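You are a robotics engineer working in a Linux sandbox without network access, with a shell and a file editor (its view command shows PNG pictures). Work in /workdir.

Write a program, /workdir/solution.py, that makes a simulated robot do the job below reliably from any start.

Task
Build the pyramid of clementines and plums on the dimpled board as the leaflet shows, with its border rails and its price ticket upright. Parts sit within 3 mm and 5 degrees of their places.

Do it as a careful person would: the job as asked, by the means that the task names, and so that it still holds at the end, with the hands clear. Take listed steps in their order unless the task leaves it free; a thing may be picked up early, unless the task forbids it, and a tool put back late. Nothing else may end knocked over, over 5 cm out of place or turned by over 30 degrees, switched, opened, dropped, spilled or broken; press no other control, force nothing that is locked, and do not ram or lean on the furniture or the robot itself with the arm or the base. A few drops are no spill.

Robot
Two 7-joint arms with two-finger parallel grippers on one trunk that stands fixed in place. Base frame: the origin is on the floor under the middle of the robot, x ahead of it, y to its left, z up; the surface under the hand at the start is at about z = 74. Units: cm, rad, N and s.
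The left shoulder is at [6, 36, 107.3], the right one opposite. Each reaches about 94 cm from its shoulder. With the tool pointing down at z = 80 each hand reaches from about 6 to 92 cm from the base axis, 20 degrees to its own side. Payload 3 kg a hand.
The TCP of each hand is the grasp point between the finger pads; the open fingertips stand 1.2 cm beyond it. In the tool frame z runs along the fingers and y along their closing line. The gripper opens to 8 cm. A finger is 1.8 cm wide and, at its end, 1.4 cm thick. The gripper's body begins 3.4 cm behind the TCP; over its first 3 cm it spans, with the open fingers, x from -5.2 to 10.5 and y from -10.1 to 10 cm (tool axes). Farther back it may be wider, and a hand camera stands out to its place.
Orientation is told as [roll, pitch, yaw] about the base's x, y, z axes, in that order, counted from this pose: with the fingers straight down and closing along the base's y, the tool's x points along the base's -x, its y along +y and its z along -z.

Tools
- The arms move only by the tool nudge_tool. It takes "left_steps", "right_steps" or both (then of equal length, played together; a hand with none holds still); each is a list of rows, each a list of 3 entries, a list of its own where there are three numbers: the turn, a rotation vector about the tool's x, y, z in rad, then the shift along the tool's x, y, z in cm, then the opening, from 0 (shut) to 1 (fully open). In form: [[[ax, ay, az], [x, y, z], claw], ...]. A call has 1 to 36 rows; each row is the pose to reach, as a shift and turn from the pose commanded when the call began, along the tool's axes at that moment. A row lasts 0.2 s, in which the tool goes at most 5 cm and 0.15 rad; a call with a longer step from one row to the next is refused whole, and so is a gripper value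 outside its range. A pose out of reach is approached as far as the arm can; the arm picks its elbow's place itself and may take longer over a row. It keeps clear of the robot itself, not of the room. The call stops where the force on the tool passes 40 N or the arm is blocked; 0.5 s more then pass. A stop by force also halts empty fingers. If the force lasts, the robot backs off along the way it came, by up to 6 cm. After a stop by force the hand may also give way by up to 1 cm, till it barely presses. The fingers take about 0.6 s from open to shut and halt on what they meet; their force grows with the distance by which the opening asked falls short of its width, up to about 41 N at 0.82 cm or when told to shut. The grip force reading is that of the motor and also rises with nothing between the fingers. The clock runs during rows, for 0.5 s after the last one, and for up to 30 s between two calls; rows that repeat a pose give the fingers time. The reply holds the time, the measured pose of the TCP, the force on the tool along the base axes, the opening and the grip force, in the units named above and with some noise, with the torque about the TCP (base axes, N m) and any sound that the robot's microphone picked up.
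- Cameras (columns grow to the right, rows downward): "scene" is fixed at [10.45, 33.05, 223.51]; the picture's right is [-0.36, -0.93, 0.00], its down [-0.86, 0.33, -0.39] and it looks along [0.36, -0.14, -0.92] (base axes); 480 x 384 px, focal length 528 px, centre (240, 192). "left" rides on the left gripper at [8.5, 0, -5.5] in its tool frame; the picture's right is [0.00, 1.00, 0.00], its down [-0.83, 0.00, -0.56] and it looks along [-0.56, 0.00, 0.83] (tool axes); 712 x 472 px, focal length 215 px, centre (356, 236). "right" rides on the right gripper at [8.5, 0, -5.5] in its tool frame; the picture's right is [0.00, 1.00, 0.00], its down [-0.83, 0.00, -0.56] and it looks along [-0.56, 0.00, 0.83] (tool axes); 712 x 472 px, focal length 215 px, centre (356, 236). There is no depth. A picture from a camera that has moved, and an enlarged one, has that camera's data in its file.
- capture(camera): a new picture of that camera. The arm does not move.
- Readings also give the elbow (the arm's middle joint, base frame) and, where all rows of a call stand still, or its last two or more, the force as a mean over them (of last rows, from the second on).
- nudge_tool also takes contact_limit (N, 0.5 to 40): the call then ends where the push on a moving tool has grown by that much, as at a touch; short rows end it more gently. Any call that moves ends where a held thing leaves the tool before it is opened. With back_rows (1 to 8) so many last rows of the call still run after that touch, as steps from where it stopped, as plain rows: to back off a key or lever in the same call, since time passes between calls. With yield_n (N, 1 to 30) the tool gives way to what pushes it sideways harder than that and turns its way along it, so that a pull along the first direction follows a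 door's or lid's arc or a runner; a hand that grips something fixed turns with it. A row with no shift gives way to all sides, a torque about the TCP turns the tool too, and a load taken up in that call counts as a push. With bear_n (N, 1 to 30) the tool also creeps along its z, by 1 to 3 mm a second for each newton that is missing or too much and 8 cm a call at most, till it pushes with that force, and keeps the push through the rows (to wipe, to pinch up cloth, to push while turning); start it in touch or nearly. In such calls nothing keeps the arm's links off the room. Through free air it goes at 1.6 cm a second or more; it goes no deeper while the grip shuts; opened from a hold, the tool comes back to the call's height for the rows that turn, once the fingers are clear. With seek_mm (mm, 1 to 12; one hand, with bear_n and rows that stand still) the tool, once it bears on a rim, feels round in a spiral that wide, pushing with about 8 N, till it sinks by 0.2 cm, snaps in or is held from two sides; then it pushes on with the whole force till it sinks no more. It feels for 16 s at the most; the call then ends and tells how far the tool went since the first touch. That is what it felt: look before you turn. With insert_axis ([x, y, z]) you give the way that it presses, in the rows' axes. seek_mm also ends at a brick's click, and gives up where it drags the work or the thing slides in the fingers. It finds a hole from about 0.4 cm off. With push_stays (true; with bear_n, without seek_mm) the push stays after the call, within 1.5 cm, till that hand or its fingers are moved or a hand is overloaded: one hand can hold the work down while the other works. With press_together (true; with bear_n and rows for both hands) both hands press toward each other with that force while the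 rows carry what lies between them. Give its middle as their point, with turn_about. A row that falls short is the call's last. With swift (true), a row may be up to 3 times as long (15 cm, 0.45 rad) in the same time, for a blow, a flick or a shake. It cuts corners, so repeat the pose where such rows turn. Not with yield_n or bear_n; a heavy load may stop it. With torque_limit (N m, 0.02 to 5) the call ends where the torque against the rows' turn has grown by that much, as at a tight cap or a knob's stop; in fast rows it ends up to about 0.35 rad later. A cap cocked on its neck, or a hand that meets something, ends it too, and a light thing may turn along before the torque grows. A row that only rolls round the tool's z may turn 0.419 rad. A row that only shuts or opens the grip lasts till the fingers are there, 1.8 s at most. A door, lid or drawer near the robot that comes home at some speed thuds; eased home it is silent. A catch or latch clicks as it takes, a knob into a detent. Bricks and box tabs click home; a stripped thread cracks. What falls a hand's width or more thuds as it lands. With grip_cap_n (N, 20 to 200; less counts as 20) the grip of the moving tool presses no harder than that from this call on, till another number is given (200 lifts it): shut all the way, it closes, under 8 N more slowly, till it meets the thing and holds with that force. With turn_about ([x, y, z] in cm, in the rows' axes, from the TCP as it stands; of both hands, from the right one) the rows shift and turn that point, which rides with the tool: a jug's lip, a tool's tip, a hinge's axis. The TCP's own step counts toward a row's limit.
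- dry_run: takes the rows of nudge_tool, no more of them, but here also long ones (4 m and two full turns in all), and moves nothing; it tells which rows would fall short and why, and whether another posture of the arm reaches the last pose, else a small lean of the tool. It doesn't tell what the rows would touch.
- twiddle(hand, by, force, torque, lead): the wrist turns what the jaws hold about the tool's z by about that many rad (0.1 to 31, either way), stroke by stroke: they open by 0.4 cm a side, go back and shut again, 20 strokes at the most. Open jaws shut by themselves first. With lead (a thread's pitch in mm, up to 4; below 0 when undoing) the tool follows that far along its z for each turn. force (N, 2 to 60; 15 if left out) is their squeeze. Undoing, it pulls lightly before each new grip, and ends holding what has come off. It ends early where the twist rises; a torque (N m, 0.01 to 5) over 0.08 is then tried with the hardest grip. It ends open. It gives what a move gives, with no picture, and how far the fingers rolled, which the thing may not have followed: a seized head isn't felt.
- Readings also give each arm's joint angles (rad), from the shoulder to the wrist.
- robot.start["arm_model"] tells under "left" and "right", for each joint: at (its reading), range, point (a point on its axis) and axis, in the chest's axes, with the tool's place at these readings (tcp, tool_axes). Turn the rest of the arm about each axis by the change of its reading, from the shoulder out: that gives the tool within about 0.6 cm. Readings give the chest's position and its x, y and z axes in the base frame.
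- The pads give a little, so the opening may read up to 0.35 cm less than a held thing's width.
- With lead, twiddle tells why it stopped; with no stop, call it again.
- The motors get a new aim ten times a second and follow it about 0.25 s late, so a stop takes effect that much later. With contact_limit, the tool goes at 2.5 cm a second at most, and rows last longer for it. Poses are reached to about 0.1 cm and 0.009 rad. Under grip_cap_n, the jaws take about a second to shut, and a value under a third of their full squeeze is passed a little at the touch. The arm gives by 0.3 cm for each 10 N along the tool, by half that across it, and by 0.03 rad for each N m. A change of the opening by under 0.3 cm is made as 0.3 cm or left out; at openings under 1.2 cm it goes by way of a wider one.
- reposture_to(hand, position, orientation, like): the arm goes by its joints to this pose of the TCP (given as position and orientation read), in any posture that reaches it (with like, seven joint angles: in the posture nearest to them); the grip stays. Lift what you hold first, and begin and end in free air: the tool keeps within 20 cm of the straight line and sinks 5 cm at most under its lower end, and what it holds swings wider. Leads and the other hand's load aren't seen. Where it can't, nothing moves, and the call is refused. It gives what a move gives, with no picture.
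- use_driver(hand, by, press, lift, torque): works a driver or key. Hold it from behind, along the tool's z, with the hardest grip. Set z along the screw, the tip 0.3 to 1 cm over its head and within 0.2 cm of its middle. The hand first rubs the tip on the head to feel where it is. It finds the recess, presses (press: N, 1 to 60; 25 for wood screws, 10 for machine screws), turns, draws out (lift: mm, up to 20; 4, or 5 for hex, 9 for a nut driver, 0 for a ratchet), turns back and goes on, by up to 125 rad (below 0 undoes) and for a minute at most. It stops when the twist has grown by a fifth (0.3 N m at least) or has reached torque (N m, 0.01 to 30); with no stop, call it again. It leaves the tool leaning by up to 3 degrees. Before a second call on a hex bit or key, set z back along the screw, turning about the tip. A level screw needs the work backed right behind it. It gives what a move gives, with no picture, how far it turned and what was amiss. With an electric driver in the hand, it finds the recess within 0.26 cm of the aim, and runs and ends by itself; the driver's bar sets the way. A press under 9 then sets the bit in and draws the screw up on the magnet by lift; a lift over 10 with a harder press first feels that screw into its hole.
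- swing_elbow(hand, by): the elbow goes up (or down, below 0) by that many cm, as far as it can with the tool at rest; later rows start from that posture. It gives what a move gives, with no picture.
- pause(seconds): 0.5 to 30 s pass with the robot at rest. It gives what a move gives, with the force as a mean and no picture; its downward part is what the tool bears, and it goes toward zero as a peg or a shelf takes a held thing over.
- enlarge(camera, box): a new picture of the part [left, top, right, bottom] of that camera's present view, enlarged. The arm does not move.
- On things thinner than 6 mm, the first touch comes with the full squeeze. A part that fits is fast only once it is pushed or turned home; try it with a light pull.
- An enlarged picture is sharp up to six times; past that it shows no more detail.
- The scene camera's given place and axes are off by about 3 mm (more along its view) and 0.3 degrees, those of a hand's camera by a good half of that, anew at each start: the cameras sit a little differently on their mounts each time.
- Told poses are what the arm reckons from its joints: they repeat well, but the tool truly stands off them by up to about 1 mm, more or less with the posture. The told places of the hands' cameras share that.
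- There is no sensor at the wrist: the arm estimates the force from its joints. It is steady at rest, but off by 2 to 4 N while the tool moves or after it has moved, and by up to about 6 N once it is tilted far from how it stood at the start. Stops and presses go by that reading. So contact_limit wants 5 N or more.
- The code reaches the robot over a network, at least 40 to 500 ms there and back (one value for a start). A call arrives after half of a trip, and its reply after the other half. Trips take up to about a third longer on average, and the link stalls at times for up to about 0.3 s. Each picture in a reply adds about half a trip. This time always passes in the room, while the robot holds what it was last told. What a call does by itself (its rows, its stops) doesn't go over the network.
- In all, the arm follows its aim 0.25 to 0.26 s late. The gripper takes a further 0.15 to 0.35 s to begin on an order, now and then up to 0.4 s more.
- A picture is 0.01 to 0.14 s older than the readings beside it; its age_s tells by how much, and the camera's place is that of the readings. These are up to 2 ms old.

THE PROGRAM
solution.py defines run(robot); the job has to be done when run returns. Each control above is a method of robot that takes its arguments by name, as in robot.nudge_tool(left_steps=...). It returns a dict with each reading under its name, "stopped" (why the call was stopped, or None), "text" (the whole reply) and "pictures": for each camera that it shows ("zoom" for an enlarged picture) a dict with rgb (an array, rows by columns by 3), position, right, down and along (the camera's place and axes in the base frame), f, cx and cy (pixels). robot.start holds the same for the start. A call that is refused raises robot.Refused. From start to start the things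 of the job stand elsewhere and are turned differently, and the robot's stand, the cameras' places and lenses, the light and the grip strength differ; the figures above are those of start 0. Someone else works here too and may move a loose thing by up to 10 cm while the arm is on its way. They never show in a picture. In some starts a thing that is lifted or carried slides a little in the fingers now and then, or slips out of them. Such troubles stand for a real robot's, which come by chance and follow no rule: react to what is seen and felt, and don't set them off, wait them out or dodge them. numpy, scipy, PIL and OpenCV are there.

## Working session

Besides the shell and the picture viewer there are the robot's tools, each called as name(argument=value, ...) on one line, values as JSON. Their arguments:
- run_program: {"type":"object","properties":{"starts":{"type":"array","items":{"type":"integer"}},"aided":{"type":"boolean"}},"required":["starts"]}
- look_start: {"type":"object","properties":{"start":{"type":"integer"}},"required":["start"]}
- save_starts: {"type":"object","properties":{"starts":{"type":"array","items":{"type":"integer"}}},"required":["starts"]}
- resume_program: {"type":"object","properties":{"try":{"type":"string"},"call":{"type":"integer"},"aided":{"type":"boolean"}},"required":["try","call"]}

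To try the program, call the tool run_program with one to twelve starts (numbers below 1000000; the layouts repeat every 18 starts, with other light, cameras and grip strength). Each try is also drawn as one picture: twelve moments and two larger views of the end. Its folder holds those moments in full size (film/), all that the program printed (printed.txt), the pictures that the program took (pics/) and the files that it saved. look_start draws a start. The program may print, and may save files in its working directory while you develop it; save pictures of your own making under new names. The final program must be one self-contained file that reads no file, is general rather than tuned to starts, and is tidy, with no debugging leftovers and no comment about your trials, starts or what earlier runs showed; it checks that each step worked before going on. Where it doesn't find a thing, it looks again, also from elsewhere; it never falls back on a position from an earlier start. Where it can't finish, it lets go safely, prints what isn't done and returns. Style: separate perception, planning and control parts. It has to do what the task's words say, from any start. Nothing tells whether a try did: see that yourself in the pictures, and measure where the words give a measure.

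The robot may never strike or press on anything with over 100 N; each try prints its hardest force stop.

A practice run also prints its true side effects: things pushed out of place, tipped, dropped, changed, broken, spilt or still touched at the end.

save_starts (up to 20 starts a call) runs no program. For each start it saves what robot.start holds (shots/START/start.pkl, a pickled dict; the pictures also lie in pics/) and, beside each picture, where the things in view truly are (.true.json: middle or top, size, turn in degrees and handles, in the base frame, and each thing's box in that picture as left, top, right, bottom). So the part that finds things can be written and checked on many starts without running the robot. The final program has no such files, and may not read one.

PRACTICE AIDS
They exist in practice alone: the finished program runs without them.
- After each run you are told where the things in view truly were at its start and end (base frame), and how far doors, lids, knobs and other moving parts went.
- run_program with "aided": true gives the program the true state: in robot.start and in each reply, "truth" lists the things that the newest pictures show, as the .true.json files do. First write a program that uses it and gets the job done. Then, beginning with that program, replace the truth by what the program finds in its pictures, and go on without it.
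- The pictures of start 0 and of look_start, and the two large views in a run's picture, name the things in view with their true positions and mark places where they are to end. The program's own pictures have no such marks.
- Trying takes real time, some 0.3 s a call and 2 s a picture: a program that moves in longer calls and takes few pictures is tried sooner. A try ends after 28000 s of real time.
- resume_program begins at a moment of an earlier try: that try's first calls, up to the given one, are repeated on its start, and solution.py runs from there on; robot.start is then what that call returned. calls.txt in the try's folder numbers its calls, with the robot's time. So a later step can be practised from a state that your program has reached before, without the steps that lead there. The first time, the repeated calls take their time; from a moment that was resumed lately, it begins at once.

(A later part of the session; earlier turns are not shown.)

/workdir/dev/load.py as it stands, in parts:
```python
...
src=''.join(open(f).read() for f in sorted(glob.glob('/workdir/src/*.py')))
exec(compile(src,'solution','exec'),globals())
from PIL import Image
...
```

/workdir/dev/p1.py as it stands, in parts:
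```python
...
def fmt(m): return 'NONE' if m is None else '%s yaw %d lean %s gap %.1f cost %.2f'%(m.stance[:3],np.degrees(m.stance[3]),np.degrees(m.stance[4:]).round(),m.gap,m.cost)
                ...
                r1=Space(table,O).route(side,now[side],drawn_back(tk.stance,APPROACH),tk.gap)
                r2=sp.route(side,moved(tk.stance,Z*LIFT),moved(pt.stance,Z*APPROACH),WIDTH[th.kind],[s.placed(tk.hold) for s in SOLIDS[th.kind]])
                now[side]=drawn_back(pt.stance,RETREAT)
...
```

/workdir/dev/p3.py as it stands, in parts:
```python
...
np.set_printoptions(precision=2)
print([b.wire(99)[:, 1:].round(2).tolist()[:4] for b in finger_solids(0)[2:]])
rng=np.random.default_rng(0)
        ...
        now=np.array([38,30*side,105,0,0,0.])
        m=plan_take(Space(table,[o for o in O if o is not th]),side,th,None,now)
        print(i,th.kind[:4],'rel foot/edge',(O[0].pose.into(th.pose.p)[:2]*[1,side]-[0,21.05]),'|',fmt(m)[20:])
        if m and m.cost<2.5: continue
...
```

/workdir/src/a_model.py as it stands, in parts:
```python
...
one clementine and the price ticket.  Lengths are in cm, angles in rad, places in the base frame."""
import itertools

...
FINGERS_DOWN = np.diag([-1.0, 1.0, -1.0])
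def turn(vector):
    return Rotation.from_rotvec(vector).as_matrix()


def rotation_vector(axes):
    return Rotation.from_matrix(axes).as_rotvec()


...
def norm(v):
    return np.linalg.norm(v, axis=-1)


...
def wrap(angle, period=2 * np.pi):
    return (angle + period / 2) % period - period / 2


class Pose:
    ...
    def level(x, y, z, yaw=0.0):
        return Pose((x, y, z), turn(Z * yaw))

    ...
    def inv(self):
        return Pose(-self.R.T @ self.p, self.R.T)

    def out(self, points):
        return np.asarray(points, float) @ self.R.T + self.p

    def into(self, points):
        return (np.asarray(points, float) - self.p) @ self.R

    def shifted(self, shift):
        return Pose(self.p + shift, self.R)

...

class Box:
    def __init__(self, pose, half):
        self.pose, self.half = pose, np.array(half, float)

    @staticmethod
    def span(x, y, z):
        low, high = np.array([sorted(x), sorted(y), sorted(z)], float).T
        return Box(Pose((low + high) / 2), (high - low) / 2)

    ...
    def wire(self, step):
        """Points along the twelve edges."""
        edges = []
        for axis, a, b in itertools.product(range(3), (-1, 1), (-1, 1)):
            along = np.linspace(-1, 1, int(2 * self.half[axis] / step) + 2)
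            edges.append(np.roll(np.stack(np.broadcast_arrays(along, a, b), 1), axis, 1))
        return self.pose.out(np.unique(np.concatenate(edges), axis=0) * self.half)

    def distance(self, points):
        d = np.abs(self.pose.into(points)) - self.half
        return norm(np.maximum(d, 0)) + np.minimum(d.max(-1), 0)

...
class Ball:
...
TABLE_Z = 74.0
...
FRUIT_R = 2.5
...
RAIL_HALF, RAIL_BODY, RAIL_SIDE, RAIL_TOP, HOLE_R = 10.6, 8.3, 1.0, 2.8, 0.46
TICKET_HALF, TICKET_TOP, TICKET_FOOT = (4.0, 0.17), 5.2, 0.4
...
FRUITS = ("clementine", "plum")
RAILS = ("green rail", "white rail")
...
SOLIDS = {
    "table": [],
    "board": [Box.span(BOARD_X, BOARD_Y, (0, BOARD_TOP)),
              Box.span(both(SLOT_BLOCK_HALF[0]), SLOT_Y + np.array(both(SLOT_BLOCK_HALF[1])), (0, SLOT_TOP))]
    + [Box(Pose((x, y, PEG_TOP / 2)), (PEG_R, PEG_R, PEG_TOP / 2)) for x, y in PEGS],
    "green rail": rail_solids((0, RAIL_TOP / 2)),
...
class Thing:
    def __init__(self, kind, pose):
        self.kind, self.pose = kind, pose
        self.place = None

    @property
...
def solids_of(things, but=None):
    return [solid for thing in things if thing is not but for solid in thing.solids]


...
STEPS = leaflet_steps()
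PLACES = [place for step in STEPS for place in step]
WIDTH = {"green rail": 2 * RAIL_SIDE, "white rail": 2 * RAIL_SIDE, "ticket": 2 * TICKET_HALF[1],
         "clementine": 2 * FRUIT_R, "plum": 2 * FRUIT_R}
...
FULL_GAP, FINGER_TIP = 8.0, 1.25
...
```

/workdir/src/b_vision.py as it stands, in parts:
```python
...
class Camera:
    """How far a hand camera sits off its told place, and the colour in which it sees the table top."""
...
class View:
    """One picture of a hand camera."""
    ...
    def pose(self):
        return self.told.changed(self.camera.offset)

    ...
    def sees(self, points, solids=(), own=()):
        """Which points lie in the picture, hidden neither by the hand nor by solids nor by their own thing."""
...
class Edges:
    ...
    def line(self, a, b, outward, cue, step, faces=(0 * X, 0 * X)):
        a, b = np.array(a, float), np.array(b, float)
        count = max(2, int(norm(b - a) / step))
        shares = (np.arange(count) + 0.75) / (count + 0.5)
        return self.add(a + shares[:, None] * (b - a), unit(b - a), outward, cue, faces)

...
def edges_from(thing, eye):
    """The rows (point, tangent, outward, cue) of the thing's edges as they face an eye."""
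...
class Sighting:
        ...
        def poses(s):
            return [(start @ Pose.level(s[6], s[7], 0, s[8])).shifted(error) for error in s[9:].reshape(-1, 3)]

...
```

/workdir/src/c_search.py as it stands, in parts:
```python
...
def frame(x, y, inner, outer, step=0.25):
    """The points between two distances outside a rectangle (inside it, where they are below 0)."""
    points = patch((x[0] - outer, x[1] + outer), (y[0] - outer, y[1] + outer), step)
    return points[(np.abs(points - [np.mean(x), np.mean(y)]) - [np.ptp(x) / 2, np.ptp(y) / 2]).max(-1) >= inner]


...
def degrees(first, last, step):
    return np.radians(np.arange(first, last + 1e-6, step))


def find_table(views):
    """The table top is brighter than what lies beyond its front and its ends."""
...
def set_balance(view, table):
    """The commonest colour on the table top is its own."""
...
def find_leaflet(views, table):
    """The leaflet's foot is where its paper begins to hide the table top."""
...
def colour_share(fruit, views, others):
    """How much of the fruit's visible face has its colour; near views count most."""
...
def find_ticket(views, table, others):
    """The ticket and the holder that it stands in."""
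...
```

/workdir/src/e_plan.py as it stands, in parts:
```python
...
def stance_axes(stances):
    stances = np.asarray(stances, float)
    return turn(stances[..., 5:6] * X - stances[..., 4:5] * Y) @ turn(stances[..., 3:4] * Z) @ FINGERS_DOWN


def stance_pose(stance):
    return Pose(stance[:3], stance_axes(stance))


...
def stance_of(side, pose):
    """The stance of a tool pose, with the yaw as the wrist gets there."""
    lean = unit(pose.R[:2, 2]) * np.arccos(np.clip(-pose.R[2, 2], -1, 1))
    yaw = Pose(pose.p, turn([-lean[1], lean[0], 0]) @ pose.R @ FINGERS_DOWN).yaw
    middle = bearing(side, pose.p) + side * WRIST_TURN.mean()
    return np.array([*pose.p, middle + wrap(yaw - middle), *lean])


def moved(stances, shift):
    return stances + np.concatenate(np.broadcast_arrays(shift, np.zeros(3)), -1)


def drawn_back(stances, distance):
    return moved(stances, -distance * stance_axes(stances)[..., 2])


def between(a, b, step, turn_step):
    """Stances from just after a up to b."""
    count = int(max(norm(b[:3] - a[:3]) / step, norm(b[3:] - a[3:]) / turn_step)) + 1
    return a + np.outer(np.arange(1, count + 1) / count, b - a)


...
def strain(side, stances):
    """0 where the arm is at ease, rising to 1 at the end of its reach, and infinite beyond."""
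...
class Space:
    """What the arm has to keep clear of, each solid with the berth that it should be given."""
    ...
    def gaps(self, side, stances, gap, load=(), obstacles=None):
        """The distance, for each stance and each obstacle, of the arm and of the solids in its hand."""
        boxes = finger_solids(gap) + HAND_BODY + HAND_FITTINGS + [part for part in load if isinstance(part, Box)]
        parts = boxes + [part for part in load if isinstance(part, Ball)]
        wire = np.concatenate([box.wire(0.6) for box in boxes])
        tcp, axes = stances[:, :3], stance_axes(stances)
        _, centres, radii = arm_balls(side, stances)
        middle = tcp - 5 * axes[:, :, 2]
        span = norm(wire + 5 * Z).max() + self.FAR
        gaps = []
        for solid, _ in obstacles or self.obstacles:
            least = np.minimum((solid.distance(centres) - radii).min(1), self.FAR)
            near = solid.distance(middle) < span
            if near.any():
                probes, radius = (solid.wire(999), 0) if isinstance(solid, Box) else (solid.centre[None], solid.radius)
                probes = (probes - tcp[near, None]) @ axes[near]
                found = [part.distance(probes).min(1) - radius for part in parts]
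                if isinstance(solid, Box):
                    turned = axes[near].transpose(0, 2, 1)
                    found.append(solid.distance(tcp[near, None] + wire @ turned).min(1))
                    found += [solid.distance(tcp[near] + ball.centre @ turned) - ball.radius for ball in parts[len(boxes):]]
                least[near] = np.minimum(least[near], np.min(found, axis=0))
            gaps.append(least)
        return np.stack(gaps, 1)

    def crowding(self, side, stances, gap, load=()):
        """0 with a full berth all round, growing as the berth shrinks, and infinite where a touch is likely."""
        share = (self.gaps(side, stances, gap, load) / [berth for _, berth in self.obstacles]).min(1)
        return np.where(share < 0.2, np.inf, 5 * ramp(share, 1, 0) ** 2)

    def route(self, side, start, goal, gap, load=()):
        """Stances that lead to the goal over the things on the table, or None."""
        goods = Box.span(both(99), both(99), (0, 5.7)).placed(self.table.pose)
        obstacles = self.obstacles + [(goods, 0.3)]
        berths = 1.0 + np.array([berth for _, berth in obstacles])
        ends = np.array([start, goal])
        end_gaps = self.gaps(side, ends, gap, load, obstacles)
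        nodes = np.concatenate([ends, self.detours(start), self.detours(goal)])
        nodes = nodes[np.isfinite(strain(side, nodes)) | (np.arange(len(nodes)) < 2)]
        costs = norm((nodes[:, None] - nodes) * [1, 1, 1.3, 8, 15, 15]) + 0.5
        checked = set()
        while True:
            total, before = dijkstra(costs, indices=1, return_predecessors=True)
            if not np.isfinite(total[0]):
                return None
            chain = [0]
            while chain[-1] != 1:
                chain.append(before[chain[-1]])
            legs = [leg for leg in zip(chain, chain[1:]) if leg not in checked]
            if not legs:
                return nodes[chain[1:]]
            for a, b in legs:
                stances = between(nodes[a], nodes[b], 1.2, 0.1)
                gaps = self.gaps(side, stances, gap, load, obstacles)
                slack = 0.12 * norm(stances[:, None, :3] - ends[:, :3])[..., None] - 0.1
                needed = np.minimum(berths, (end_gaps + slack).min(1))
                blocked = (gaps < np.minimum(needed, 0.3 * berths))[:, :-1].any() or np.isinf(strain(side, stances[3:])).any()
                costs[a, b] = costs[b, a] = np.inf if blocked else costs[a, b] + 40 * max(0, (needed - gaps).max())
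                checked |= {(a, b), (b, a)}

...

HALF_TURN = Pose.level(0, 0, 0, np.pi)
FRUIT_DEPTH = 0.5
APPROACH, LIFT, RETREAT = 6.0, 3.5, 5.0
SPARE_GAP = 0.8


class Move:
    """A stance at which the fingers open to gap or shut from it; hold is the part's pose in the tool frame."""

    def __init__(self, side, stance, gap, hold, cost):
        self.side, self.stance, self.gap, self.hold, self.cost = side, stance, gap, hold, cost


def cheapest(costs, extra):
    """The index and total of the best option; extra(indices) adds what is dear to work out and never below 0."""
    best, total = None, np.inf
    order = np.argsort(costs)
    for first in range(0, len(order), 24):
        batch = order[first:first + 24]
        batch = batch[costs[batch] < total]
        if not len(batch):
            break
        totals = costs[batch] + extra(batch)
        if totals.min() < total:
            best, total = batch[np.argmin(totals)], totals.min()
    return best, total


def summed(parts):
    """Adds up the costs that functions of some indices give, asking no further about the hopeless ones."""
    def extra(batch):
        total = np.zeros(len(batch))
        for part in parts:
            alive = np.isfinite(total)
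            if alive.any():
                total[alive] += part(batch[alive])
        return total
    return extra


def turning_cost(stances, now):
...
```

```bash
cd /workdir && python3 - <<'EOF'
s=open('src/e_plan.py').read()
a=s.index('    def crowding('); b=s.index('    def route(')
s=s[:a]+'''    def crowding(self, side, stances, gap, load=()):
        """0 with a full berth all round, growing as the berth shrinks, and fast once a touch is likely."""
        share = (self.gaps(side, stances, gap, load) / [berth for _, berth in self.obstacles]).min(1)
        return 5 * np.maximum(1 - share, 0) ** 2 + 60 * np.maximum(0.15 - share, 0)

'''+s[b:]
a=s.index('HALF_TURN =')
s=s[:a]+'''HALF_TURN = Pose.level(0, 0, 0, np.pi)
FRUIT_DEPTH = 0.5
APPROACH, LIFT = 4.5, 3.0
HOPELESS = 16.0


class Move:
    """A stance at which the fingers open to gap or shut from it; hold is the part's pose in the tool frame."""

    def __init__(self, side, stance, gap, hold, cost):
        self.side, self.stance, self.gap, self.hold, self.cost = side, stance, gap, hold, cost


def best_stance(space, side, stances, costs, gap, bound=np.inf):
    """The index and cost of the best stance under the bound, with the room on the way in and out counted in."""
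    stations = [(stances, 1.0), (drawn_back(stances, APPROACH), 0.4), (moved(stances, Z * LIFT), 0.3),
                (drawn_back(stances, APPROACH / 2), 0.2)]
    costs = costs + np.max([strain(side, station) for station, _ in stations], axis=0)
    best, order = None, np.argsort(costs)
    for first in range(0, len(order), 32):
        batch = order[first:first + 32]
        for station, weight in stations:
            batch = batch[costs[batch] < bound]
            if len(batch):
                costs[batch] += weight * space.crowding(side, station[batch], gap)
        if len(batch) and costs[batch].min() < bound:
            best = batch[np.argmin(costs[batch])]
            bound = costs[best]
    return best, bound


def turning_cost(stances, now):
    change = norm(stances[:, 3:] - now[3:])
    return 0.12 * change + 0.2 * (change > 0.06)


def attitudes(first_yaw, leans, ways):
    """Rows of (yaw, lean x, lean y) all round."""
    leans = [(0, 0)] + [lean * np.array([np.cos(way), np.sin(way)]) for lean in np.radians(leans)
                        for way in first_yaw + np.arange(ways) * 2 * np.pi / ways]
    return np.array([[yaw, *lean] for yaw in wrap(first_yaw, np.pi / 12) + degrees(-270, 270, 15) for lean in leans])


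def round_stances(centre, rows, inside):
    """Stances of these attitudes that bring the point inside, of the tool frame, to the centre."""
    stances = np.column_stack([np.tile(centre, (len(rows), 1)), rows])
    return moved(stances, -(stance_axes(stances) @ np.asarray(inside)[..., None])[..., 0])


def plan_fruit_take(space, side, fruit, now, last=None):
    """An option is an attitude and the fruit's place between the fingers.  In a tight corner the best options of a
    coarse grid are improved by sampling ever closer around them; last is an earlier plan to start from."""
    middle = Z * FRUIT_DEPTH

    def best_of(options, gap, price, bound=np.inf):
        stances = round_stances(fruit.pose.p, options[:, :3], options[:, 3:])
        spare = gap / 2 - FRUIT_R - np.abs(options[:, 4])
        costs = price + 2 * norm(options[:, 1:3]) + norm((options[:, 3:] - middle) * [2, 0.8, 1]) + turning_cost(stances, now)
        best, cost = best_stance(space, side, stances, np.where(spare < 0.35, np.inf, costs), gap, bound)
        return None if best is None else Move(side, stances[best], gap, Pose(options[best, 3:]), cost)

    def improved(move):
        random = np.random.default_rng(0)
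        for width in 0.7 ** np.arange(6):
            options = [*move.stance[3:], *move.hold.p] + width * random.normal(0, (0.15, 0.1, 0.1, 0.15, 0.4, 0.2), (80, 6))
            options[:, 3:] = np.clip(options[:, 3:], (-0.25, -1.0, 0.1), (0.25, 1.0, 0.65))
            move = best_of(options, move.gap, 0.5, move.cost) or move
        return move

    if last:
        move = best_of(np.array([[*last.stance[3:], *last.hold.p]]), last.gap, 0)
        if move and move.cost < max(last.cost + 0.5, 1.5):
            return move
    grid = attitudes(0.0, (12, 24, 35), 8)
    grid = np.column_stack([grid, np.tile(middle, (len(grid), 1))])
    moves = [best_of(grid, 7.2, 0, 1.5) or best_of(grid, 5.9, 0.6, 1.8)]
    if not moves[0]:
        grid[:, 4] = 0.7
        grid = np.concatenate([grid, grid * [1, 1, 1, 1, -1, 1], grid * [1, 1, 1, 1, 0, 1]])
        sector = np.floor(grid[:, 0] / np.radians(45))
        moves = [best_of(grid[sector == k], 7.8, 0.5, 80) for k in np.unique(sector)]
        moves = [improved(move) for move in sorted(filter(None, moves), key=lambda move: move.cost)[:3]]
    return min((move for move in moves if move.cost < HOPELESS), key=lambda move: move.cost, default=None)


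def plank_holds(kind):
    """Ways to hold a rail or the ticket, the best first: shifted along it, and pitched about the closing line."""
    if kind == "ticket":
        height, shifts, pitches = TICKET_TOP - 0.1, (0, -1.5, 1.5, -2.7, 2.7), (0, -15, 15, -28, 28)
    else:
        height, shifts, pitches = RAIL_TOP - 0.35, (-1.8, -3.5, 0, 2.5, -5.5), (0, -12, 12, -24, 24)
    holds = [(Pose((-shift, 0, height), turn(Y * np.radians(pitch)) @ FINGERS_DOWN).inv(), 0.3 * k + abs(pitch) / 20)
             for k, shift in enumerate(shifts) for pitch in pitches]
    return sorted(holds, key=lambda option: option[1])


def plank_stances(side, pose, hold):
    return np.array([stance_of(side, end @ hold.inv()) for end in (pose, pose @ HALF_TURN)])


def plan_plank_take(space, side, plank, target, now):
    """A rail or the ticket has to be taken in such a way that it can then be put at the target."""
    move, width = None, WIDTH[plank.kind]
    for hold, price in plank_holds(plank.kind):
        put = price < (move.cost if move else HOPELESS) and plan_put(space, side, plank.kind, hold, target, now)
        stances = plank_stances(side, plank.pose, hold)
        for spare, extra in ((2.0, 0), (1.2, 0.2), (0.7, 0.6)) if put else ():
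            costs = price + extra + put.cost + turning_cost(stances, now)
            best, cost = best_stance(space, side, stances, costs, width + spare, move.cost if move else 2 * HOPELESS)
            if best is not None and cost - put.cost < HOPELESS:
                move = Move(side, stances[best], width + spare, hold, cost)
    return move


def plan_take(space, side, thing, target, now, last=None):
    """The space is that without the thing."""
    if thing.kind in FRUITS:
        return plan_fruit_take(space, side, thing, now, last)
    return plan_plank_take(space, side, thing, target, now)


def plan_put(space, side, kind, hold, target, now):
    """How to put down a part that is held so.  Where the fingers have no room, a fruit is let go a little higher."""
    gap = max(WIDTH[kind] + 0.8, 1.4)
    if kind in FRUITS:
        stances = round_stances(target.p, attitudes(target.yaw, (16,), 8), hold.p)
        drops = np.repeat((0.1, 0.4, 0.7, 1.0, 1.4, 1.9), len(stances))
        stances = moved(np.tile(stances, (6, 1)), np.outer(drops, Z))
        costs = drops + 1.5 * norm(stances[:, 4:])
    else:
        stances, costs = plank_stances(side, target, hold), 0
    best, cost = best_stance(space, side, stances, costs + turning_cost(stances, now), gap, HOPELESS)
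    return None if best is None else Move(side, stances[best], gap, hold, cost)
'''
s=s.replace("wire = np.concatenate([box.wire(0.6) for box in boxes])","wire = np.concatenate([box.wire(0.7) for box in boxes])")
open('src/e_plan.py','w').write(s)
s=open('src/a_model.py').read()
s=s.replace('''        edges = []
        for axis, a, b in itertools.product(range(3), (-1, 1), (-1, 1)):
            along = np.linspace(-1, 1, int(2 * self.half[axis] / step) + 2)
            edges.append(np.roll(np.stack(np.broadcast_arrays(along, a, b), 1), axis, 1))
        return self.pose.out(np.unique(np.concatenate(edges), axis=0) * self.half)
''','''        return self.pose.out(self.half * unit_wire(*(2 * self.half / step + 2).astype(int)))
''')
s=s.replace('''class Box:''','''@functools.lru_cache(None)
def unit_wire(*counts):
    edges = [np.roll(np.stack(np.broadcast_arrays(np.linspace(-1, 1, count), a, b), 1), axis, 1)
             for axis, count in enumerate(counts) for a in (-1, 1) for b in (-1, 1)]
    return np.unique(np.concatenate(edges), axis=0)


class Box:''',1).replace("import itertools","import functools\nimport itertools")
s=s.replace('''        d = np.abs(self.pose.into(points)) - self.half
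        return norm(np.maximum(d, 0)) + np.minimum(d.max(-1), 0)''','''        x, y, z = np.moveaxis(np.abs(self.pose.into(points)) - self.half, -1, 0)
        outside = np.sqrt(np.maximum(x, 0) ** 2 + np.maximum(y, 0) ** 2 + np.maximum(z, 0) ** 2)
        return outside + np.minimum(np.maximum(np.maximum(x, y), z), 0)''')
open('src/a_model.py','w').write(s)
s=open('dev/p1.py').read()
s=s.replace('RETREAT','APPROACH').replace("Z*APPROACH),WIDTH","Z*APPROACH),WIDTH")
open('dev/p1.py','w').write(s)
s=open('dev/p3.py').read()
s=s[:s.index("        print(i,th.kind[:4]")].replace("        m=plan_take","        t0=time.time(); m=plan_take").replace("print([b.wire","#")+'''        if m and m.cost<1.5: continue
        sp=Space(table,[o for o in O if o is not th]); t1=time.time()
        print(i,th.kind[:4],(O[0].pose.into(th.pose.p)[:2]*[1,side]-[0,21.05]),'|',fmt(m)[20:],m and m.hold.p,m and sp.gaps(side,np.array([m.stance,drawn_back(m.stance,APPROACH),moved(m.stance,Z*LIFT)]),m.gap).min(1),'t %.1f'%(t1-t0),end=' ')
        if m:
            r1=Space(table,O).route(side,now,drawn_back(m.stance,APPROACH),m.gap); r2=sp.route(side,moved(m.stance,Z*LIFT),np.array([*O[1].pose.p[:2],85,0,0,0]),5,[Ball(m.hold.p,2.5)])
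            print([None if r is None else len(r) for r in (r1,r2)],'t %.1f'%(time.time()-t1),end='')
        print()
'''
open('dev/p3.py','w').write(s)
EOF
python3 dev/p3.py; python3 dev/p1.py 0:1.5
```

```text
0 clem [10.03  5.89] |  None None t 1.4 
0 plum [6.75 6.32] | 3] yaw 50 lean [13. 10.] gap 7.8 cost 2.67 [-0.25 -0.9   0.54] [0.72 2.2  1.2 ] t 1.2 [1, 2] t 0.5
1 plum [10.06 15.82] | 8] yaw 3 lean [28.  2.] gap 7.8 cost 1.81 [-0.02  0.05  0.51] [1.34 4.   3.48] t 0.4 [1, 2] t 0.2
2 clem [10.02 15.95] | yaw 0 lean [17. -3.] gap 7.8 cost 1.54 [-0.01  0.03  0.57] [0.77 2.65 1.37] t 1.3 [1, 2] t 0.7
4 clem [ 9.34 10.1 ] | yaw -10 lean [18. -6.] gap 7.8 cost 1.92 [-0.05 -0.44  0.61] [1.03 1.43 1.27] t 1.0 [2, 3] t 0.8
4 plum [8.41 6.24] |  ] yaw 47 lean [29. 24.] gap 7.8 cost 3.88 [-0.03 -0.49  0.65] [0.64 1.83 0.9 ] t 1.0 [2, 2] t 0.3
5 clem [ 8.67 16.07] | yaw -17 lean [ 30. -10.] gap 7.8 cost 3.26 [-0.09 -0.35  0.65] [0.88 1.79 2.06] t 0.9 [2, 2] t 0.7
5 plum [ 7.28 24.63] | 1] yaw -6 lean [35. -3.] gap 7.8 cost 2.50 [ 0.   -0.01  0.57] [1.33 4.   4.  ] t 0.4 [1, 2] t 0.1
5 plum [7.38 6.45] | 6] yaw 45 lean [26. 23.] gap 7.8 cost 3.17 [-0.02 -0.08  0.65] [1.06 3.37 1.48] t 0.9 [1, 2] t 0.2
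6 clem [6.53 6.4 ] | yaw 30 lean [ -0. -11.] gap 7.8 cost 2.70 [ 0.1  -0.13  0.63] [0.62 0.97 1.02] t 1.8 [2, 3] t 1.4
6 plum [5.24 5.31] | 3] yaw -44 lean [-0. 10.] gap 7.8 cost 2.30 [-0.12  0.51  0.65] [1.04 1.21 1.07] t 1.6 [2, 3] t 1.2
7 clem [9.94 8.74] | yaw 0 lean [10. -9.] gap 7.8 cost 3.46 [-0.05 -0.77  0.65] [0.52 1.15 0.87] t 1.7 [2, 3] t 0.9
7 plum [8.13 8.84] | 2] yaw -25 lean [4. 7.] gap 7.8 cost 1.85 [-0.07  0.1   0.6 ] [0.64 1.35 1.14] t 1.5 [2, 2] t 0.8
== start 0 board [61.9  8.  74. ] -93 foot [79.2  6.1 74. ]
green [ 57.7 -16.6  76.4] yaw 92 lean [  0. -12.] gap 2.7 cost 7.88 | [ 0.  -9.4]  yaw 87 lean [ -1. -12.] gap 2.8 cost 3.13 drop -0.0 [1, 2] t 0.4 0.0 0.1
green [ 52.  -28.1  76.4] yaw 96 lean [0. 0.] gap 4.0 cost 2.41 | [0.  9.4]  yaw 87 lean [-0. -0.] gap 2.8 cost 1.17 drop -0.0 [2, 2] t 0.2 0.0 0.2
white [ 62.2 -19.6  76.5] yaw 91 lean [0. 0.] gap 2.7 cost 4.25 | [9.4 0. ]  yaw 177 lean [-0. -0.] gap 2.8 cost 0.38 drop -0.0 [2, 2] t 0.7 0.0 0.1
white [ 66.4 -18.2  76.5] yaw 90 lean [0. 0.] gap 4.0 cost 1.32 | [-9.4  0. ]  yaw 177 lean [-0. -0.] gap 2.8 cost 0.38 drop -0.0 [1, 3] t 0.3 0.0 0.5
cleme [63.6 25.7 77.7] yaw 45 lean [0. 0.] gap 7.2 cost 0.29 | [ 0.  -5.6]  yaw 12 lean [0. 0.] gap 5.8 cost 0.37 drop 0.1 [1, 2] t 0.0 0.0 0.1
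cleme [48.4 27.6 77. ] yaw 14 lean [0. 0.] gap 7.2 cost 0.01 | [5.6 0. ]  yaw -77 lean [0. 0.] gap 5.8 cost 0.49 drop 0.1 [2, 3] t 0.1 0.0 0.1
cleme [63.6 32.5 77.6] yaw -75 lean [0. 0.] gap 7.2 cost 0.01 | [-5.6  0. ]  yaw -77 lean [0. 0.] gap 5.8 cost 0.11 drop 0.1 [2, 2] t 0.1 0.1 0.1
cleme [56.9 39.4 77.7] yaw -75 lean [0. 0.] gap 7.2 cost 0.01 | [0.  5.6]  yaw -17 lean [0. 0.] gap 5.8 cost 0.42 drop 0.1 [1, 2] t 0.0 0.1 0.1
cleme [48.2 40.  76.8] yaw 29 lean [0. 0.] gap 7.2 cost 0.30 | [ 5.6 -5.6]  yaw -47 lean [-12. -11.] gap 5.8 cost 1.91 drop 1.0 [2, 2] t 0.0 0.5 0.2
cleme [89.3 32.7 77.3] yaw 25 lean [ 14. -17.] gap 7.8 cost 15.58 | [-5.6 -5.6]  yaw 42 lean [-11.  12.] gap 5.8 cost 1.76 drop 1.0 [3, None] t 1.3 0.5 1.9
cleme [63.7 46.1 77.6] yaw 45 lean [0. 0.] gap 7.2 cost 0.23 | [5.6 5.6]  yaw 42 lean [ 11. -12.] gap 5.8 cost 1.78 drop 1.0 [2, 2] t 0.0 0.5 0.2
cleme [56.9 46.2 77.6] yaw 45 lean [0. 0.] gap 7.2 cost 0.23 | [-5.6  5.6]  yaw 42 lean [0. 0.] gap 5.8 cost 1.91 drop 1.9 [2, 1] t 0.0 0.6 0.2
cleme [48.9 48.  76.8] yaw 45 lean [0. 0.] gap 7.2 cost 0.01 | [0. 0.]  yaw 42 lean [0. 0.] gap 5.8 cost 0.15 drop 0.1 [2, 2] t 0.0 0.1 0.1
plum [ 73.7 -22.   77.7] yaw 105 lean [0. 0.] gap 7.2 cost 0.35 | [ 2.8 -2.8]  yaw 87 lean [0. 0.] gap 5.8 cost 0.34 drop 0.1 [2, 2] t 0.0 0.1 0.2
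plum [ 85.  -21.   76.8] yaw 50 lean [12. 11.] gap 7.8 cost 2.70 | [-2.8 -2.8]  yaw 87 lean [0. 0.] gap 5.8 cost 0.42 drop 0.1 [2, 3] t 1.6 0.1 1.1
plum [ 74.3 -28.7  77.4] yaw 90 lean [0. 0.] gap 7.2 cost 0.01 | [2.8 2.8]  yaw 177 lean [0. 0.] gap 5.8 cost 0.48 drop 0.1 [2, 2] t 0.0 0.1 0.1
plum [ 84.7 -41.3  76.9] yaw 135 lean [ 8. -8.] gap 7.2 cost 0.71 | [-2.8  2.8]  yaw 132 lean [0. 0.] gap 5.8 cost 0.93 drop 0.7 [2, 3] t 0.0 0.1 0.9
cleme [71.7 56.7 76.9] yaw 45 lean [0. 0.] gap 7.2 cost 0.01 | [0. 0.]  yaw -2 lean [0. 0.] gap 5.8 cost 0.40 drop 0.1 [3, 1] t 0.0 0.1 0.2
ticke [80.3 34.5 79.5] yaw 74 lean [0. 0.] gap 2.3 cost 0.97 | [  0.  -12.8]  yaw -92 lean [-0. -0.] gap 1.4 cost 0.77 drop 0.0 [2, 3] t 0.2 0.0 0.8
```

```bash
cd /workdir && python3 - <<'EOF'
import sys; sys.path.insert(0,'dev')
from load import *
np.set_printoptions(precision=4)
M=[]
for i in range(18):
    s=pickle.load(open(f'shots/{i}/start.pkl','rb'))
    for h in ('left','right'):
        c=s['pictures'][h]; T=Pose(s[h+'_position'],Rotation.from_euler('xyz',s[h+'_orientation']).as_matrix()@FINGERS_DOWN)
        m=T.inv()@Pose(c['position'],np.array([c['right'],c['down'],c['along']]).T); M.append([*m.p,*m.R[:,2],c['f'],*s['chest position']])
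print(np.mean(M,0),np.std(M,0)); print(c['position'],c['along'])
EOF
cat > src/d_scene.py <<'EOF'


# ======================================================================================================
# Perception: keeping track of the things
# ======================================================================================================

PARTS = {kind: sum(place.kind == kind for place in PLACES) for kind in WIDTH}
IN_THE_HAND = {"fruit": (0.5, 0.1, 0.5, 1e-4, 1e-4, 1e-4), "plank": (0.5, 0.1, 0.15, 0.003, 0.05, 0.01)}


def in_sight(thing, view, others):
    """The share of the thing's edges that a view shows."""
    points = thing.pose.out(edges_from(thing, view.pose.p)[:, 0])
    return view.sees(points, solids_of(others, thing)).mean()


class Scene:
    def __init__(self):
        self.table = self.leaflet = self.board = None
        self.things = []

    def loose(self, kind=None):
        return [thing for thing in self.things if thing.kind in ([kind] if kind else PARTS)
                and not thing.place and not thing.hold]

    def placed(self):
        return [thing for thing in self.things if thing.place]

    def empty(self, places):
        return [place for place in places if not any(thing.place is place for thing in self.things)]

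    def missing(self, kind):
        return PARTS[kind] - sum(thing.kind == kind for thing in self.things)

    def space(self, but=None):
        return Space(self.table, [thing for thing in self.things if thing is not but and not thing.hold])

    def forget(self, thing):
        note("lost", thing.kind, thing.pose.p)
        self.things.remove(thing)

    def find_setting(self, views):
        """The table, the leaflet and the board."""
        self.table = find_table(views)
        if self.table:
            for view in views[-2:]:
                set_balance(view, self.table)
            self.leaflet = find_leaflet(views, self.table)
        self.things = [self.leaflet] if self.leaflet else []
        return bool(self.leaflet)

    def refine_setting(self, views):
        fit(self.table, views, self.things, reaches=(1.0, 0.5, 0.3))
        self.leaflet.pose = Pose(self.leaflet.pose.p, self.table.pose.R)
        fit(self.leaflet, views, self.things, ON_A_LEVEL[:5] + (1e-4,), (1.0, 0.6, 0.3))

    def find_board(self, views):
        self.board = find_board(views, self.table, self.things)
        self.things += [self.board] if self.board else []
        return bool(self.board)

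    def discover(self, views):
        """Searches the views for the parts that are not accounted for."""
        for kind in FRUITS + RAILS:
            if self.missing(kind):
                finder = find_fruits if kind in FRUITS else find_rails
                found = finder(kind, self.missing(kind), views, self.table, self.things)
                self.things += found
                if len(found) < 2:
                    note("found", kind, [f.pose.p for f in found])
        if self.missing("ticket"):
            self.things = [thing for thing in self.things if thing.kind != "holder"]
            self.things += find_ticket(views, self.table, self.things) or []

    def track_board(self, view):
        before = [thing.pose for thing in [self.board] + self.placed()]
        support, count = fit(self.board, [view], self.things, (1, 1, 0.03, 1e-4, 1e-4, 0.1), riders=self.placed())
        note("  board", round(support, 2), count, (before[0].inv() @ self.board.pose).p, np.degrees(self.board.pose.yaw - before[0].yaw))
        if support < 0.4:
            for thing, pose in zip([self.board] + self.placed(), before):
                thing.pose = pose
        return support >= 0.4

    def track_held(self, thing, view):
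        thing.pose = view.tool @ thing.hold
        freedom = IN_THE_HAND["fruit" if thing.kind in FRUITS else "plank"]
        support, count = fit(thing, [view], self.things, freedom, (0.8, 0.5, 0.3, 0.15, 0.1))
        change = (view.tool @ thing.hold).inv() @ thing.pose
        note("  held", round(support, 2), count, change.p, np.degrees(rotation_vector(change.R)))
        if support > 0.4:
            thing.hold = view.tool.inv() @ thing.pose
        thing.pose = view.tool @ thing.hold
        return support > 0.4

    def track_loose(self, view, wanted=None):
        """Brings the loose parts near the camera up to date, and looks for those that are no longer where they were."""
        count = len(self.things)
        for thing in self.loose():
            if thing is wanted or norm(thing.pose.p - view.pose.p) < 28 and in_sight(thing, view, self.things) > 0.7:
                before = thing.pose
                freedom = (1, 1, 0.1) + ANY_PLACE[3:] if thing.kind in FRUITS else ON_A_LEVEL
                support = fit(thing, [view], self.things, freedom, (0.9,) + REACHES)[0]
                coloured = thing.kind not in FRUITS or colour_share(thing, [view], self.things) > 0.6
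                if thing is wanted or support < 0.5 or not coloured:
                    note("  loose", thing.kind, round(support, 2), coloured, thing.pose.p - before.p)
                if support < 0.4 or not coloured:
                    self.forget(thing)
        if len(self.things) < count:
            self.discover([view])

    def sits(self, place, views):
        """Whether the views show the right part at a place."""
        home = self.board.pose @ place.pose
        thing = Thing(place.kind, home)
        others = [other for other in self.things if other.place is not place]
        fruit = place.kind in FRUITS
        support = fit(thing, views, others, (0.5, 0.5, 0.3, 1e-4, 1e-4, 1e-4) if fruit else (0.3, 0.3, 0.3, 0.02, 0.02, 0.03))[0]
        off = home.inv() @ thing.pose
        share = colour_share(thing, views, others) if fruit else 1
        note("  sits", place.kind, round(support, 2), round(share, 2), off.p, np.degrees(rotation_vector(off.R)))
        return support > 0.35 and share > 0.6 and norm(off.p) < (0.6 if fruit else 0.35) \
            and norm(rotation_vector(off.R)) < np.radians(5)
EOF
cat > src/f_control.py <<'EOF'


# ======================================================================================================
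# Control: moving one arm
# ======================================================================================================

ROW_TIME, ROWS_PER_CALL = 0.2, 22
TRAVEL_SPEED, CREEP_SPEED = 9.0, 2.4
TOUCH_FORCE, GENTLE_GRIP, FIRM_GRIP = 8.0, 20, 200


class Arm:
    def __init__(self, robot, side):
        self.robot, self.side, self.name = robot, side, "left" if side > 0 else "right"
        self.camera, self.opening, self.load = Camera(), 1.0, None
        self.read(robot.start)

    def read(self, reply):
        axes = Rotation.from_euler("xyz", reply[self.name + "_orientation"]).as_matrix() @ FINGERS_DOWN
        self.pose = Pose(reply[self.name + "_position"], axes)
        self.gap, self.squeeze = reply[self.name + "_finger_gap"], reply[self.name + "_finger_force"]
        self.force = np.array(reply[self.name + "_contact_force"])

    @property
    def stance(self):
        return stance_of(self.side, self.pose)

    def near(self, stance, distance=0.5, angle=0.05):
        off = self.stance - stance
        return norm(off[:3]) < distance and norm(off[3:]) < angle

    def send(self, poses, **options):
        """Plays rows to these poses and tells whether they ran to their end."""
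        steps = [self.pose.inv() @ pose for pose in poses]
        rows = [[rotation_vector(step.R).tolist(), step.p.tolist(), self.opening] for step in steps]
        reply = self.robot.nudge_tool(**{self.name + "_steps": rows}, **options)
        self.read(reply)
        trace(self, reply, poses[-1])
        return not reply["stopped"]

    def move(self, stances, **options):
        """Goes through the stances in straight lines, slowing down at each, and tells whether it got there."""
        rows, here = [], self.stance
        for stance in stances:
            count = len(between(here, stance, TRAVEL_SPEED * ROW_TIME, 0.085)) + 1
            shares = np.arange(1, count + 1) / count
            rows += list(here + np.outer(shares ** 2 * (3 - 2 * shares), stance - here))
            here = stance
        for part in np.array_split(np.array(rows), -(-len(rows) // ROWS_PER_CALL)):
            if not self.send([stance_pose(row) for row in part], **options) or not self.near(part[-1], 1.5, 0.1):
                return False
        return True

    def creep(self, stance, limit=TOUCH_FORCE):
        """Goes slowly to a stance close by, and stops at a touch.  Returns by how much it fell short."""
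        rows = between(self.stance, stance, CREEP_SPEED * ROW_TIME, 0.03)[-36:]
        self.send([stance_pose(row) for row in rows], contact_limit=limit)
        return norm(self.pose.p - stance[:3])

    def open(self, gap):
        self.opening = min(gap / FULL_GAP, 1.0)
        if abs(self.gap - gap) > 0.15:
            self.send([self.pose])

    def shut(self, force):
        self.opening = 0.0
        self.send([self.pose] * 2, grip_cap_n=force)

    def holds(self, kind):
        return self.opening == 0 and -0.45 < self.gap - WIDTH[kind] < 0.35 and self.gap > 0.4 * WIDTH[kind]

    def look(self):
        view = View(self.robot.capture(camera=self.name)["pictures"][self.name], self.camera, self.gap)
        self.pose = view.tool
        return view
EOF
cat > src/g_task.py <<'EOF'


# ======================================================================================================
# The task
# ======================================================================================================

class Unable(Exception):
    """The job cannot be carried on."""


class Job:
    def __init__(self, robot):
        self.arms = [Arm(robot, side) for side in (1, -1)]
        self.scene = Scene()

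    # ---- getting about -------------------------------------------------------------------------------

    def travel(self, arm, stance):
        """Goes to a stance by a free route, once the other arm is out of the way."""
        for other in self.arms:
            if other is not arm and other.side * (other.pose.p[1] - arm.pose.p[1]) > -99 and not other.near(self.rest(other), 3, 9):
                self.go(other, self.rest(other))
        return self.go(arm, stance)

    def go(self, arm, stance):
        load = [solid.placed(arm.load.hold) for solid in SOLIDS[arm.load.kind]] if arm.load else []
        route = self.scene.space().route(arm.side, arm.stance, stance, arm.gap, load)
        if route is None:
            note("no route", arm.stance, stance)
        return route is not None and arm.move(route)

    def rest(self, arm):
        return np.array([36.0, 42.0 * arm.side, 108.0, 0, 0, 0])

    def view_from(self, arm, stance):
        self.travel(arm, np.array(stance, float))
        return arm.look()

    # ---- looking round -------------------------------------------------------------------------------

    def survey(self):
        scene, views = self.scene, []
        for x, y, z in ((38, 28, 112), (32, 36, 118), (36, 22, 122)):
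            for arm in self.arms:
                arm.move([np.array([x, y * arm.side, z, 0, 0, 0.0])])
                views.append(arm.look())
            if scene.find_setting(views):
                break
        else:
            raise Unable("the table and the leaflet were not found")
        views += self.overview()
        if not scene.find_board(views):
            raise Unable("the board was not found")
        for arm in self.arms:
            views += self.calibrate(arm)
        scene.refine_setting(views)
        scene.discover(views[:4])
        note("survey", [(t.kind[:5], t.pose.p.round(1).tolist()) for t in scene.things], [scene.missing(k) for k in PARTS])

    def overview(self):
        """A view of each half of the table."""
        table, views = self.scene.table.pose, []
        for arm in self.arms:
            x, y, _ = table.out((-6, 34 * arm.side, 0))
            stance = np.array([x, y, TABLE_Z + 33, 0, -0.25, 0])
            self.go(arm, stance)
            views.append(arm.look())
        return views

    def calibrate(self, arm):
        x, y, _ = self.scene.board.pose.p
        views = [self.view_from(arm, (x - 2, y + 3 * arm.side, TABLE_Z + 17, arm.side * yaw, 0, 0))
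                 for yaw in np.radians((45, -30, -105))]
        calibrate(arm.camera, self.scene.board, views, self.scene.things)
        note("calibrated", arm.camera.offset[:3], np.degrees(arm.camera.offset[3:]), self.scene.board.pose.p)
        return views

    # ---- handling a part -----------------------------------------------------------------------------

    def choose(self, kind, target):
        """The loose part of a kind that is easiest to bring to the target, and the arm for it."""
        options = []
        for thing in sorted(self.scene.loose(kind), key=lambda thing: norm(thing.pose.p - target.p)):
            for arm in sorted(self.arms, key=lambda arm: -arm.side * (thing.pose.p[1] + target.p[1] / 2)):
                move = plan_take(self.scene.space(thing), arm.side, thing, target, arm.stance)
                if move:
                    options.append((move.cost, thing, arm, move))
                    break
            if options and options[-1][0] < 1.2:
                break
        return min(options, key=lambda option: option[0])[1:] if options else None

    def take(self, arm, thing, target, move):
        scene = self.scene
        for _ in range(3):
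            note(" take", thing.kind, show(move))
            arm.open(move.gap)
            if not self.travel(arm, drawn_back(move.stance, APPROACH)):
                return False
            scene.track_loose(arm.look(), thing)
            move = thing in scene.things and plan_take(scene.space(thing), arm.side, thing, target, arm.stance, move)
            if not move:
                return False
            if arm.near(drawn_back(move.stance, APPROACH), 1.0):
                break
        else:
            return False
        arm.open(move.gap)
        arm.move([drawn_back(move.stance, APPROACH - 0.5)])
        if arm.creep(move.stance) < 0.35:
            arm.shut(GENTLE_GRIP if thing.kind in FRUITS else FIRM_GRIP)
        note("  gripped", arm.gap, arm.squeeze, arm.pose.p - move.stance[:3])
        if not arm.holds(thing.kind):
            arm.open(move.gap)
            arm.move([drawn_back(arm.stance, APPROACH)])
            return False
        arm.load, thing.hold = thing, move.hold.shifted(-Y * move.hold.p[1])
        arm.move([moved(arm.stance, Z * LIFT)])
        return self.still_holds(arm)

    def still_holds(self, arm):
        if arm.load and not arm.holds(arm.load.kind):
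            self.scene.forget(arm.load)
            arm.load = None
        return bool(arm.load)

    def put(self, arm, place):
        scene, thing, seen = self.scene, arm.load, False
        for _ in range(8):
            move = plan_put(scene.space(), arm.side, thing.kind, thing.hold, scene.board.pose @ place.pose, arm.stance)
            if not move:
                raise Unable("there is no room to put the %s in its place" % thing.kind)
            above = moved(move.stance, Z * APPROACH)
            if not (seen and arm.near(above, *((1.0, 0.05) if thing.kind in FRUITS else (0.25, 0.01)))):
                note(" put", place.pose.p, show(move))
                self.travel(arm, above)
                if not self.still_holds(arm):
                    return False
                view = arm.look()
                thing.pose = view.tool @ thing.hold
                seen = scene.track_board(view) & scene.track_held(thing, view)
                continue
            arm.move([moved(above, -0.4 * Z)])
            short = arm.creep(move.stance)
            note("  lowered", arm.pose.p - move.stance[:3], arm.force)
            if not self.still_holds(arm):
                return False
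            if short < 0.4:
                break
            arm.move([moved(arm.stance, Z * (APPROACH - short))])
            seen = False
        else:
            raise Unable("the %s does not go into its place" % thing.kind)
        thing.pose, thing.hold, thing.place, arm.load = scene.board.pose @ place.pose, None, place, None
        if thing.kind in RAILS and len(scene.placed()) == 1:
            self.drag(arm)
        arm.open(move.gap)
        arm.move([drawn_back(arm.stance, APPROACH)])
        view = arm.look()
        scene.track_board(view)
        if not scene.sits(place, [view]):
            scene.forget(thing)
            return False
        return True

    def drag(self, arm):
        short = arm.creep(moved(arm.stance, -2.0 * X), 20)
        note("drag", short, arm.force)
        for thing in [self.scene.board] + self.scene.placed():
            thing.pose = thing.pose.shifted(-(2.0 - short) * X)

    def next_place(self):
        for step in STEPS:
            places = self.scene.empty(step)
            if places:
                return min(places, key=lambda place: (round(abs(norm(place.pose.p[:2]) - 5.7)), self.scene.board.pose.out(place.pose.p)[0]))
        return None

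    def build(self):
        for _ in range(30):
            checkpoint(self)
            place = self.next_place()
            if not place:
                return
            target = self.scene.board.pose @ place.pose
            choice = self.choose(place.kind, target)
            if not choice:
                raise Unable("no %s can be taken" % place.kind)
            thing, arm, move = choice
            if self.take(arm, thing, target, move):
                self.put(arm, place)


def run(robot):
    job = Job(robot)
    try:
        if not restore(job):
            job.survey()
        job.build()
    except Unable as reason:
        print("Not done:", reason)
    for arm in job.arms:
        job.go(arm, job.rest(arm))
EOF
cat > dev/hooks.py <<'EOF'


# ---- development hooks ----
import pickle as _pk, os as _os
np.set_printoptions(precision=2, suppress=True, linewidth=250)
_S = {"t": 0.0, "n": 0}
RESTORE = None
def note(*a):
    print("[%d %.0f]" % (_S["n"], _S["t"]), *[round(float(x), 2) if isinstance(x, (float, np.floating)) else x for x in a])
def show(m):
    return "%s yaw %d lean %s gap %.1f hold %s cost %.2f" % (m.stance[:3], np.degrees(m.stance[3]), np.degrees(m.stance[4:]).round(), m.gap, m.hold.p, m.cost)
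def trace(arm, reply, goal):
    _S["t"] = reply["t"]
    extra = [l for l in reply["text"].split("\n") if any(w in l for w in ("reach", "ound", "stop", "heard"))]
    if reply["stopped"] or extra:
        note("   !", arm.name, reply["stopped"], [e[:160] for e in extra], "off", arm.pose.p - goal.p, "F", arm.force, "gap", arm.gap)
def checkpoint(job):
    T = job.scene.things
    d = dict(table=(job.scene.table.pose.p, job.scene.table.pose.R), cams=[(a.camera.offset, a.camera.balance) for a in job.arms],
             things=[(t.kind, t.pose.p, t.pose.R, PLACES.index(t.place) if t.place else None) for t in T], n=_S["n"], t=_S["t"])
    _pk.dump(d, open("state_%03d.pkl" % _S["n"], "wb"))
    note("== placed", len(job.scene.placed()))
def restore(job):
    if not RESTORE:
        return False
    d = _pk.loads(RESTORE); s = job.scene
    _S["n"] = d["n"]
    s.table = Thing("table", Pose(*d["table"])); s.things = []
    for k, p, R, pl in d["things"]:
        t = Thing(k, Pose(p, R)); t.place = None if pl is None else PLACES[pl]; s.things.append(t)
    s.leaflet = [t for t in s.things if t.kind == "leaflet"][0]; s.board = [t for t in s.things if t.kind == "board"][0]
    for a, (o, b) in zip(job.arms, d["cams"]):
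        a.camera.offset, a.camera.balance = o, b
        a.opening = a.gap / 8
    return True
class _Counted:
    def __init__(s, r): s.r = r; s.start = r.start; s.Refused = r.Refused
    def __getattr__(s, k):
        f = getattr(s.r, k)
        def g(**kw):
            _S["n"] += 1
            return f(**kw)
        return g
_run = run
def run(robot):
    _run(_Counted(robot))
EOF
cat > dev/build.py <<'EOF'
import glob,sys
src=''.join(open(f).read() for f in sorted(glob.glob('/workdir/src/*.py')))+open('/workdir/dev/hooks.py').read()
for a in sys.argv[1:]:
    src+= '\nRESTORE=%r\n'%open(a,'rb').read() if a.endswith('.pkl') else '\n'+open(a).read()
compile(src,'s','exec'); open('/workdir/solution.py','w').write(src)
EOF
python3 - <<'EOF'
s=open('/workdir/src/a_model.py').read()
s=s.replace("        self.place = None\n","        self.place = self.hold = None\n")
open('/workdir/src/a_model.py','w').write(s)
s=open('/workdir/dev/load.py').read()
s=s.replace("exec(compile","def note(*a): print(*a)\nexec(compile")
open('/workdir/dev/load.py','w').write(s)
EOF
python3 dev/build.py
```

```text
[  8.5081  -0.0098  -5.4703  -0.5623  -0.0001   0.8269 214.6     -0.0022  -0.     107.3028] [0.0645 0.0655 0.0142 0.0008 0.0011 0.0005 0.     0.0092 0.0075 0.0115]
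[ 50.82 -24.62 105.13] [ 0.5624 -0.0003 -0.8269]
```

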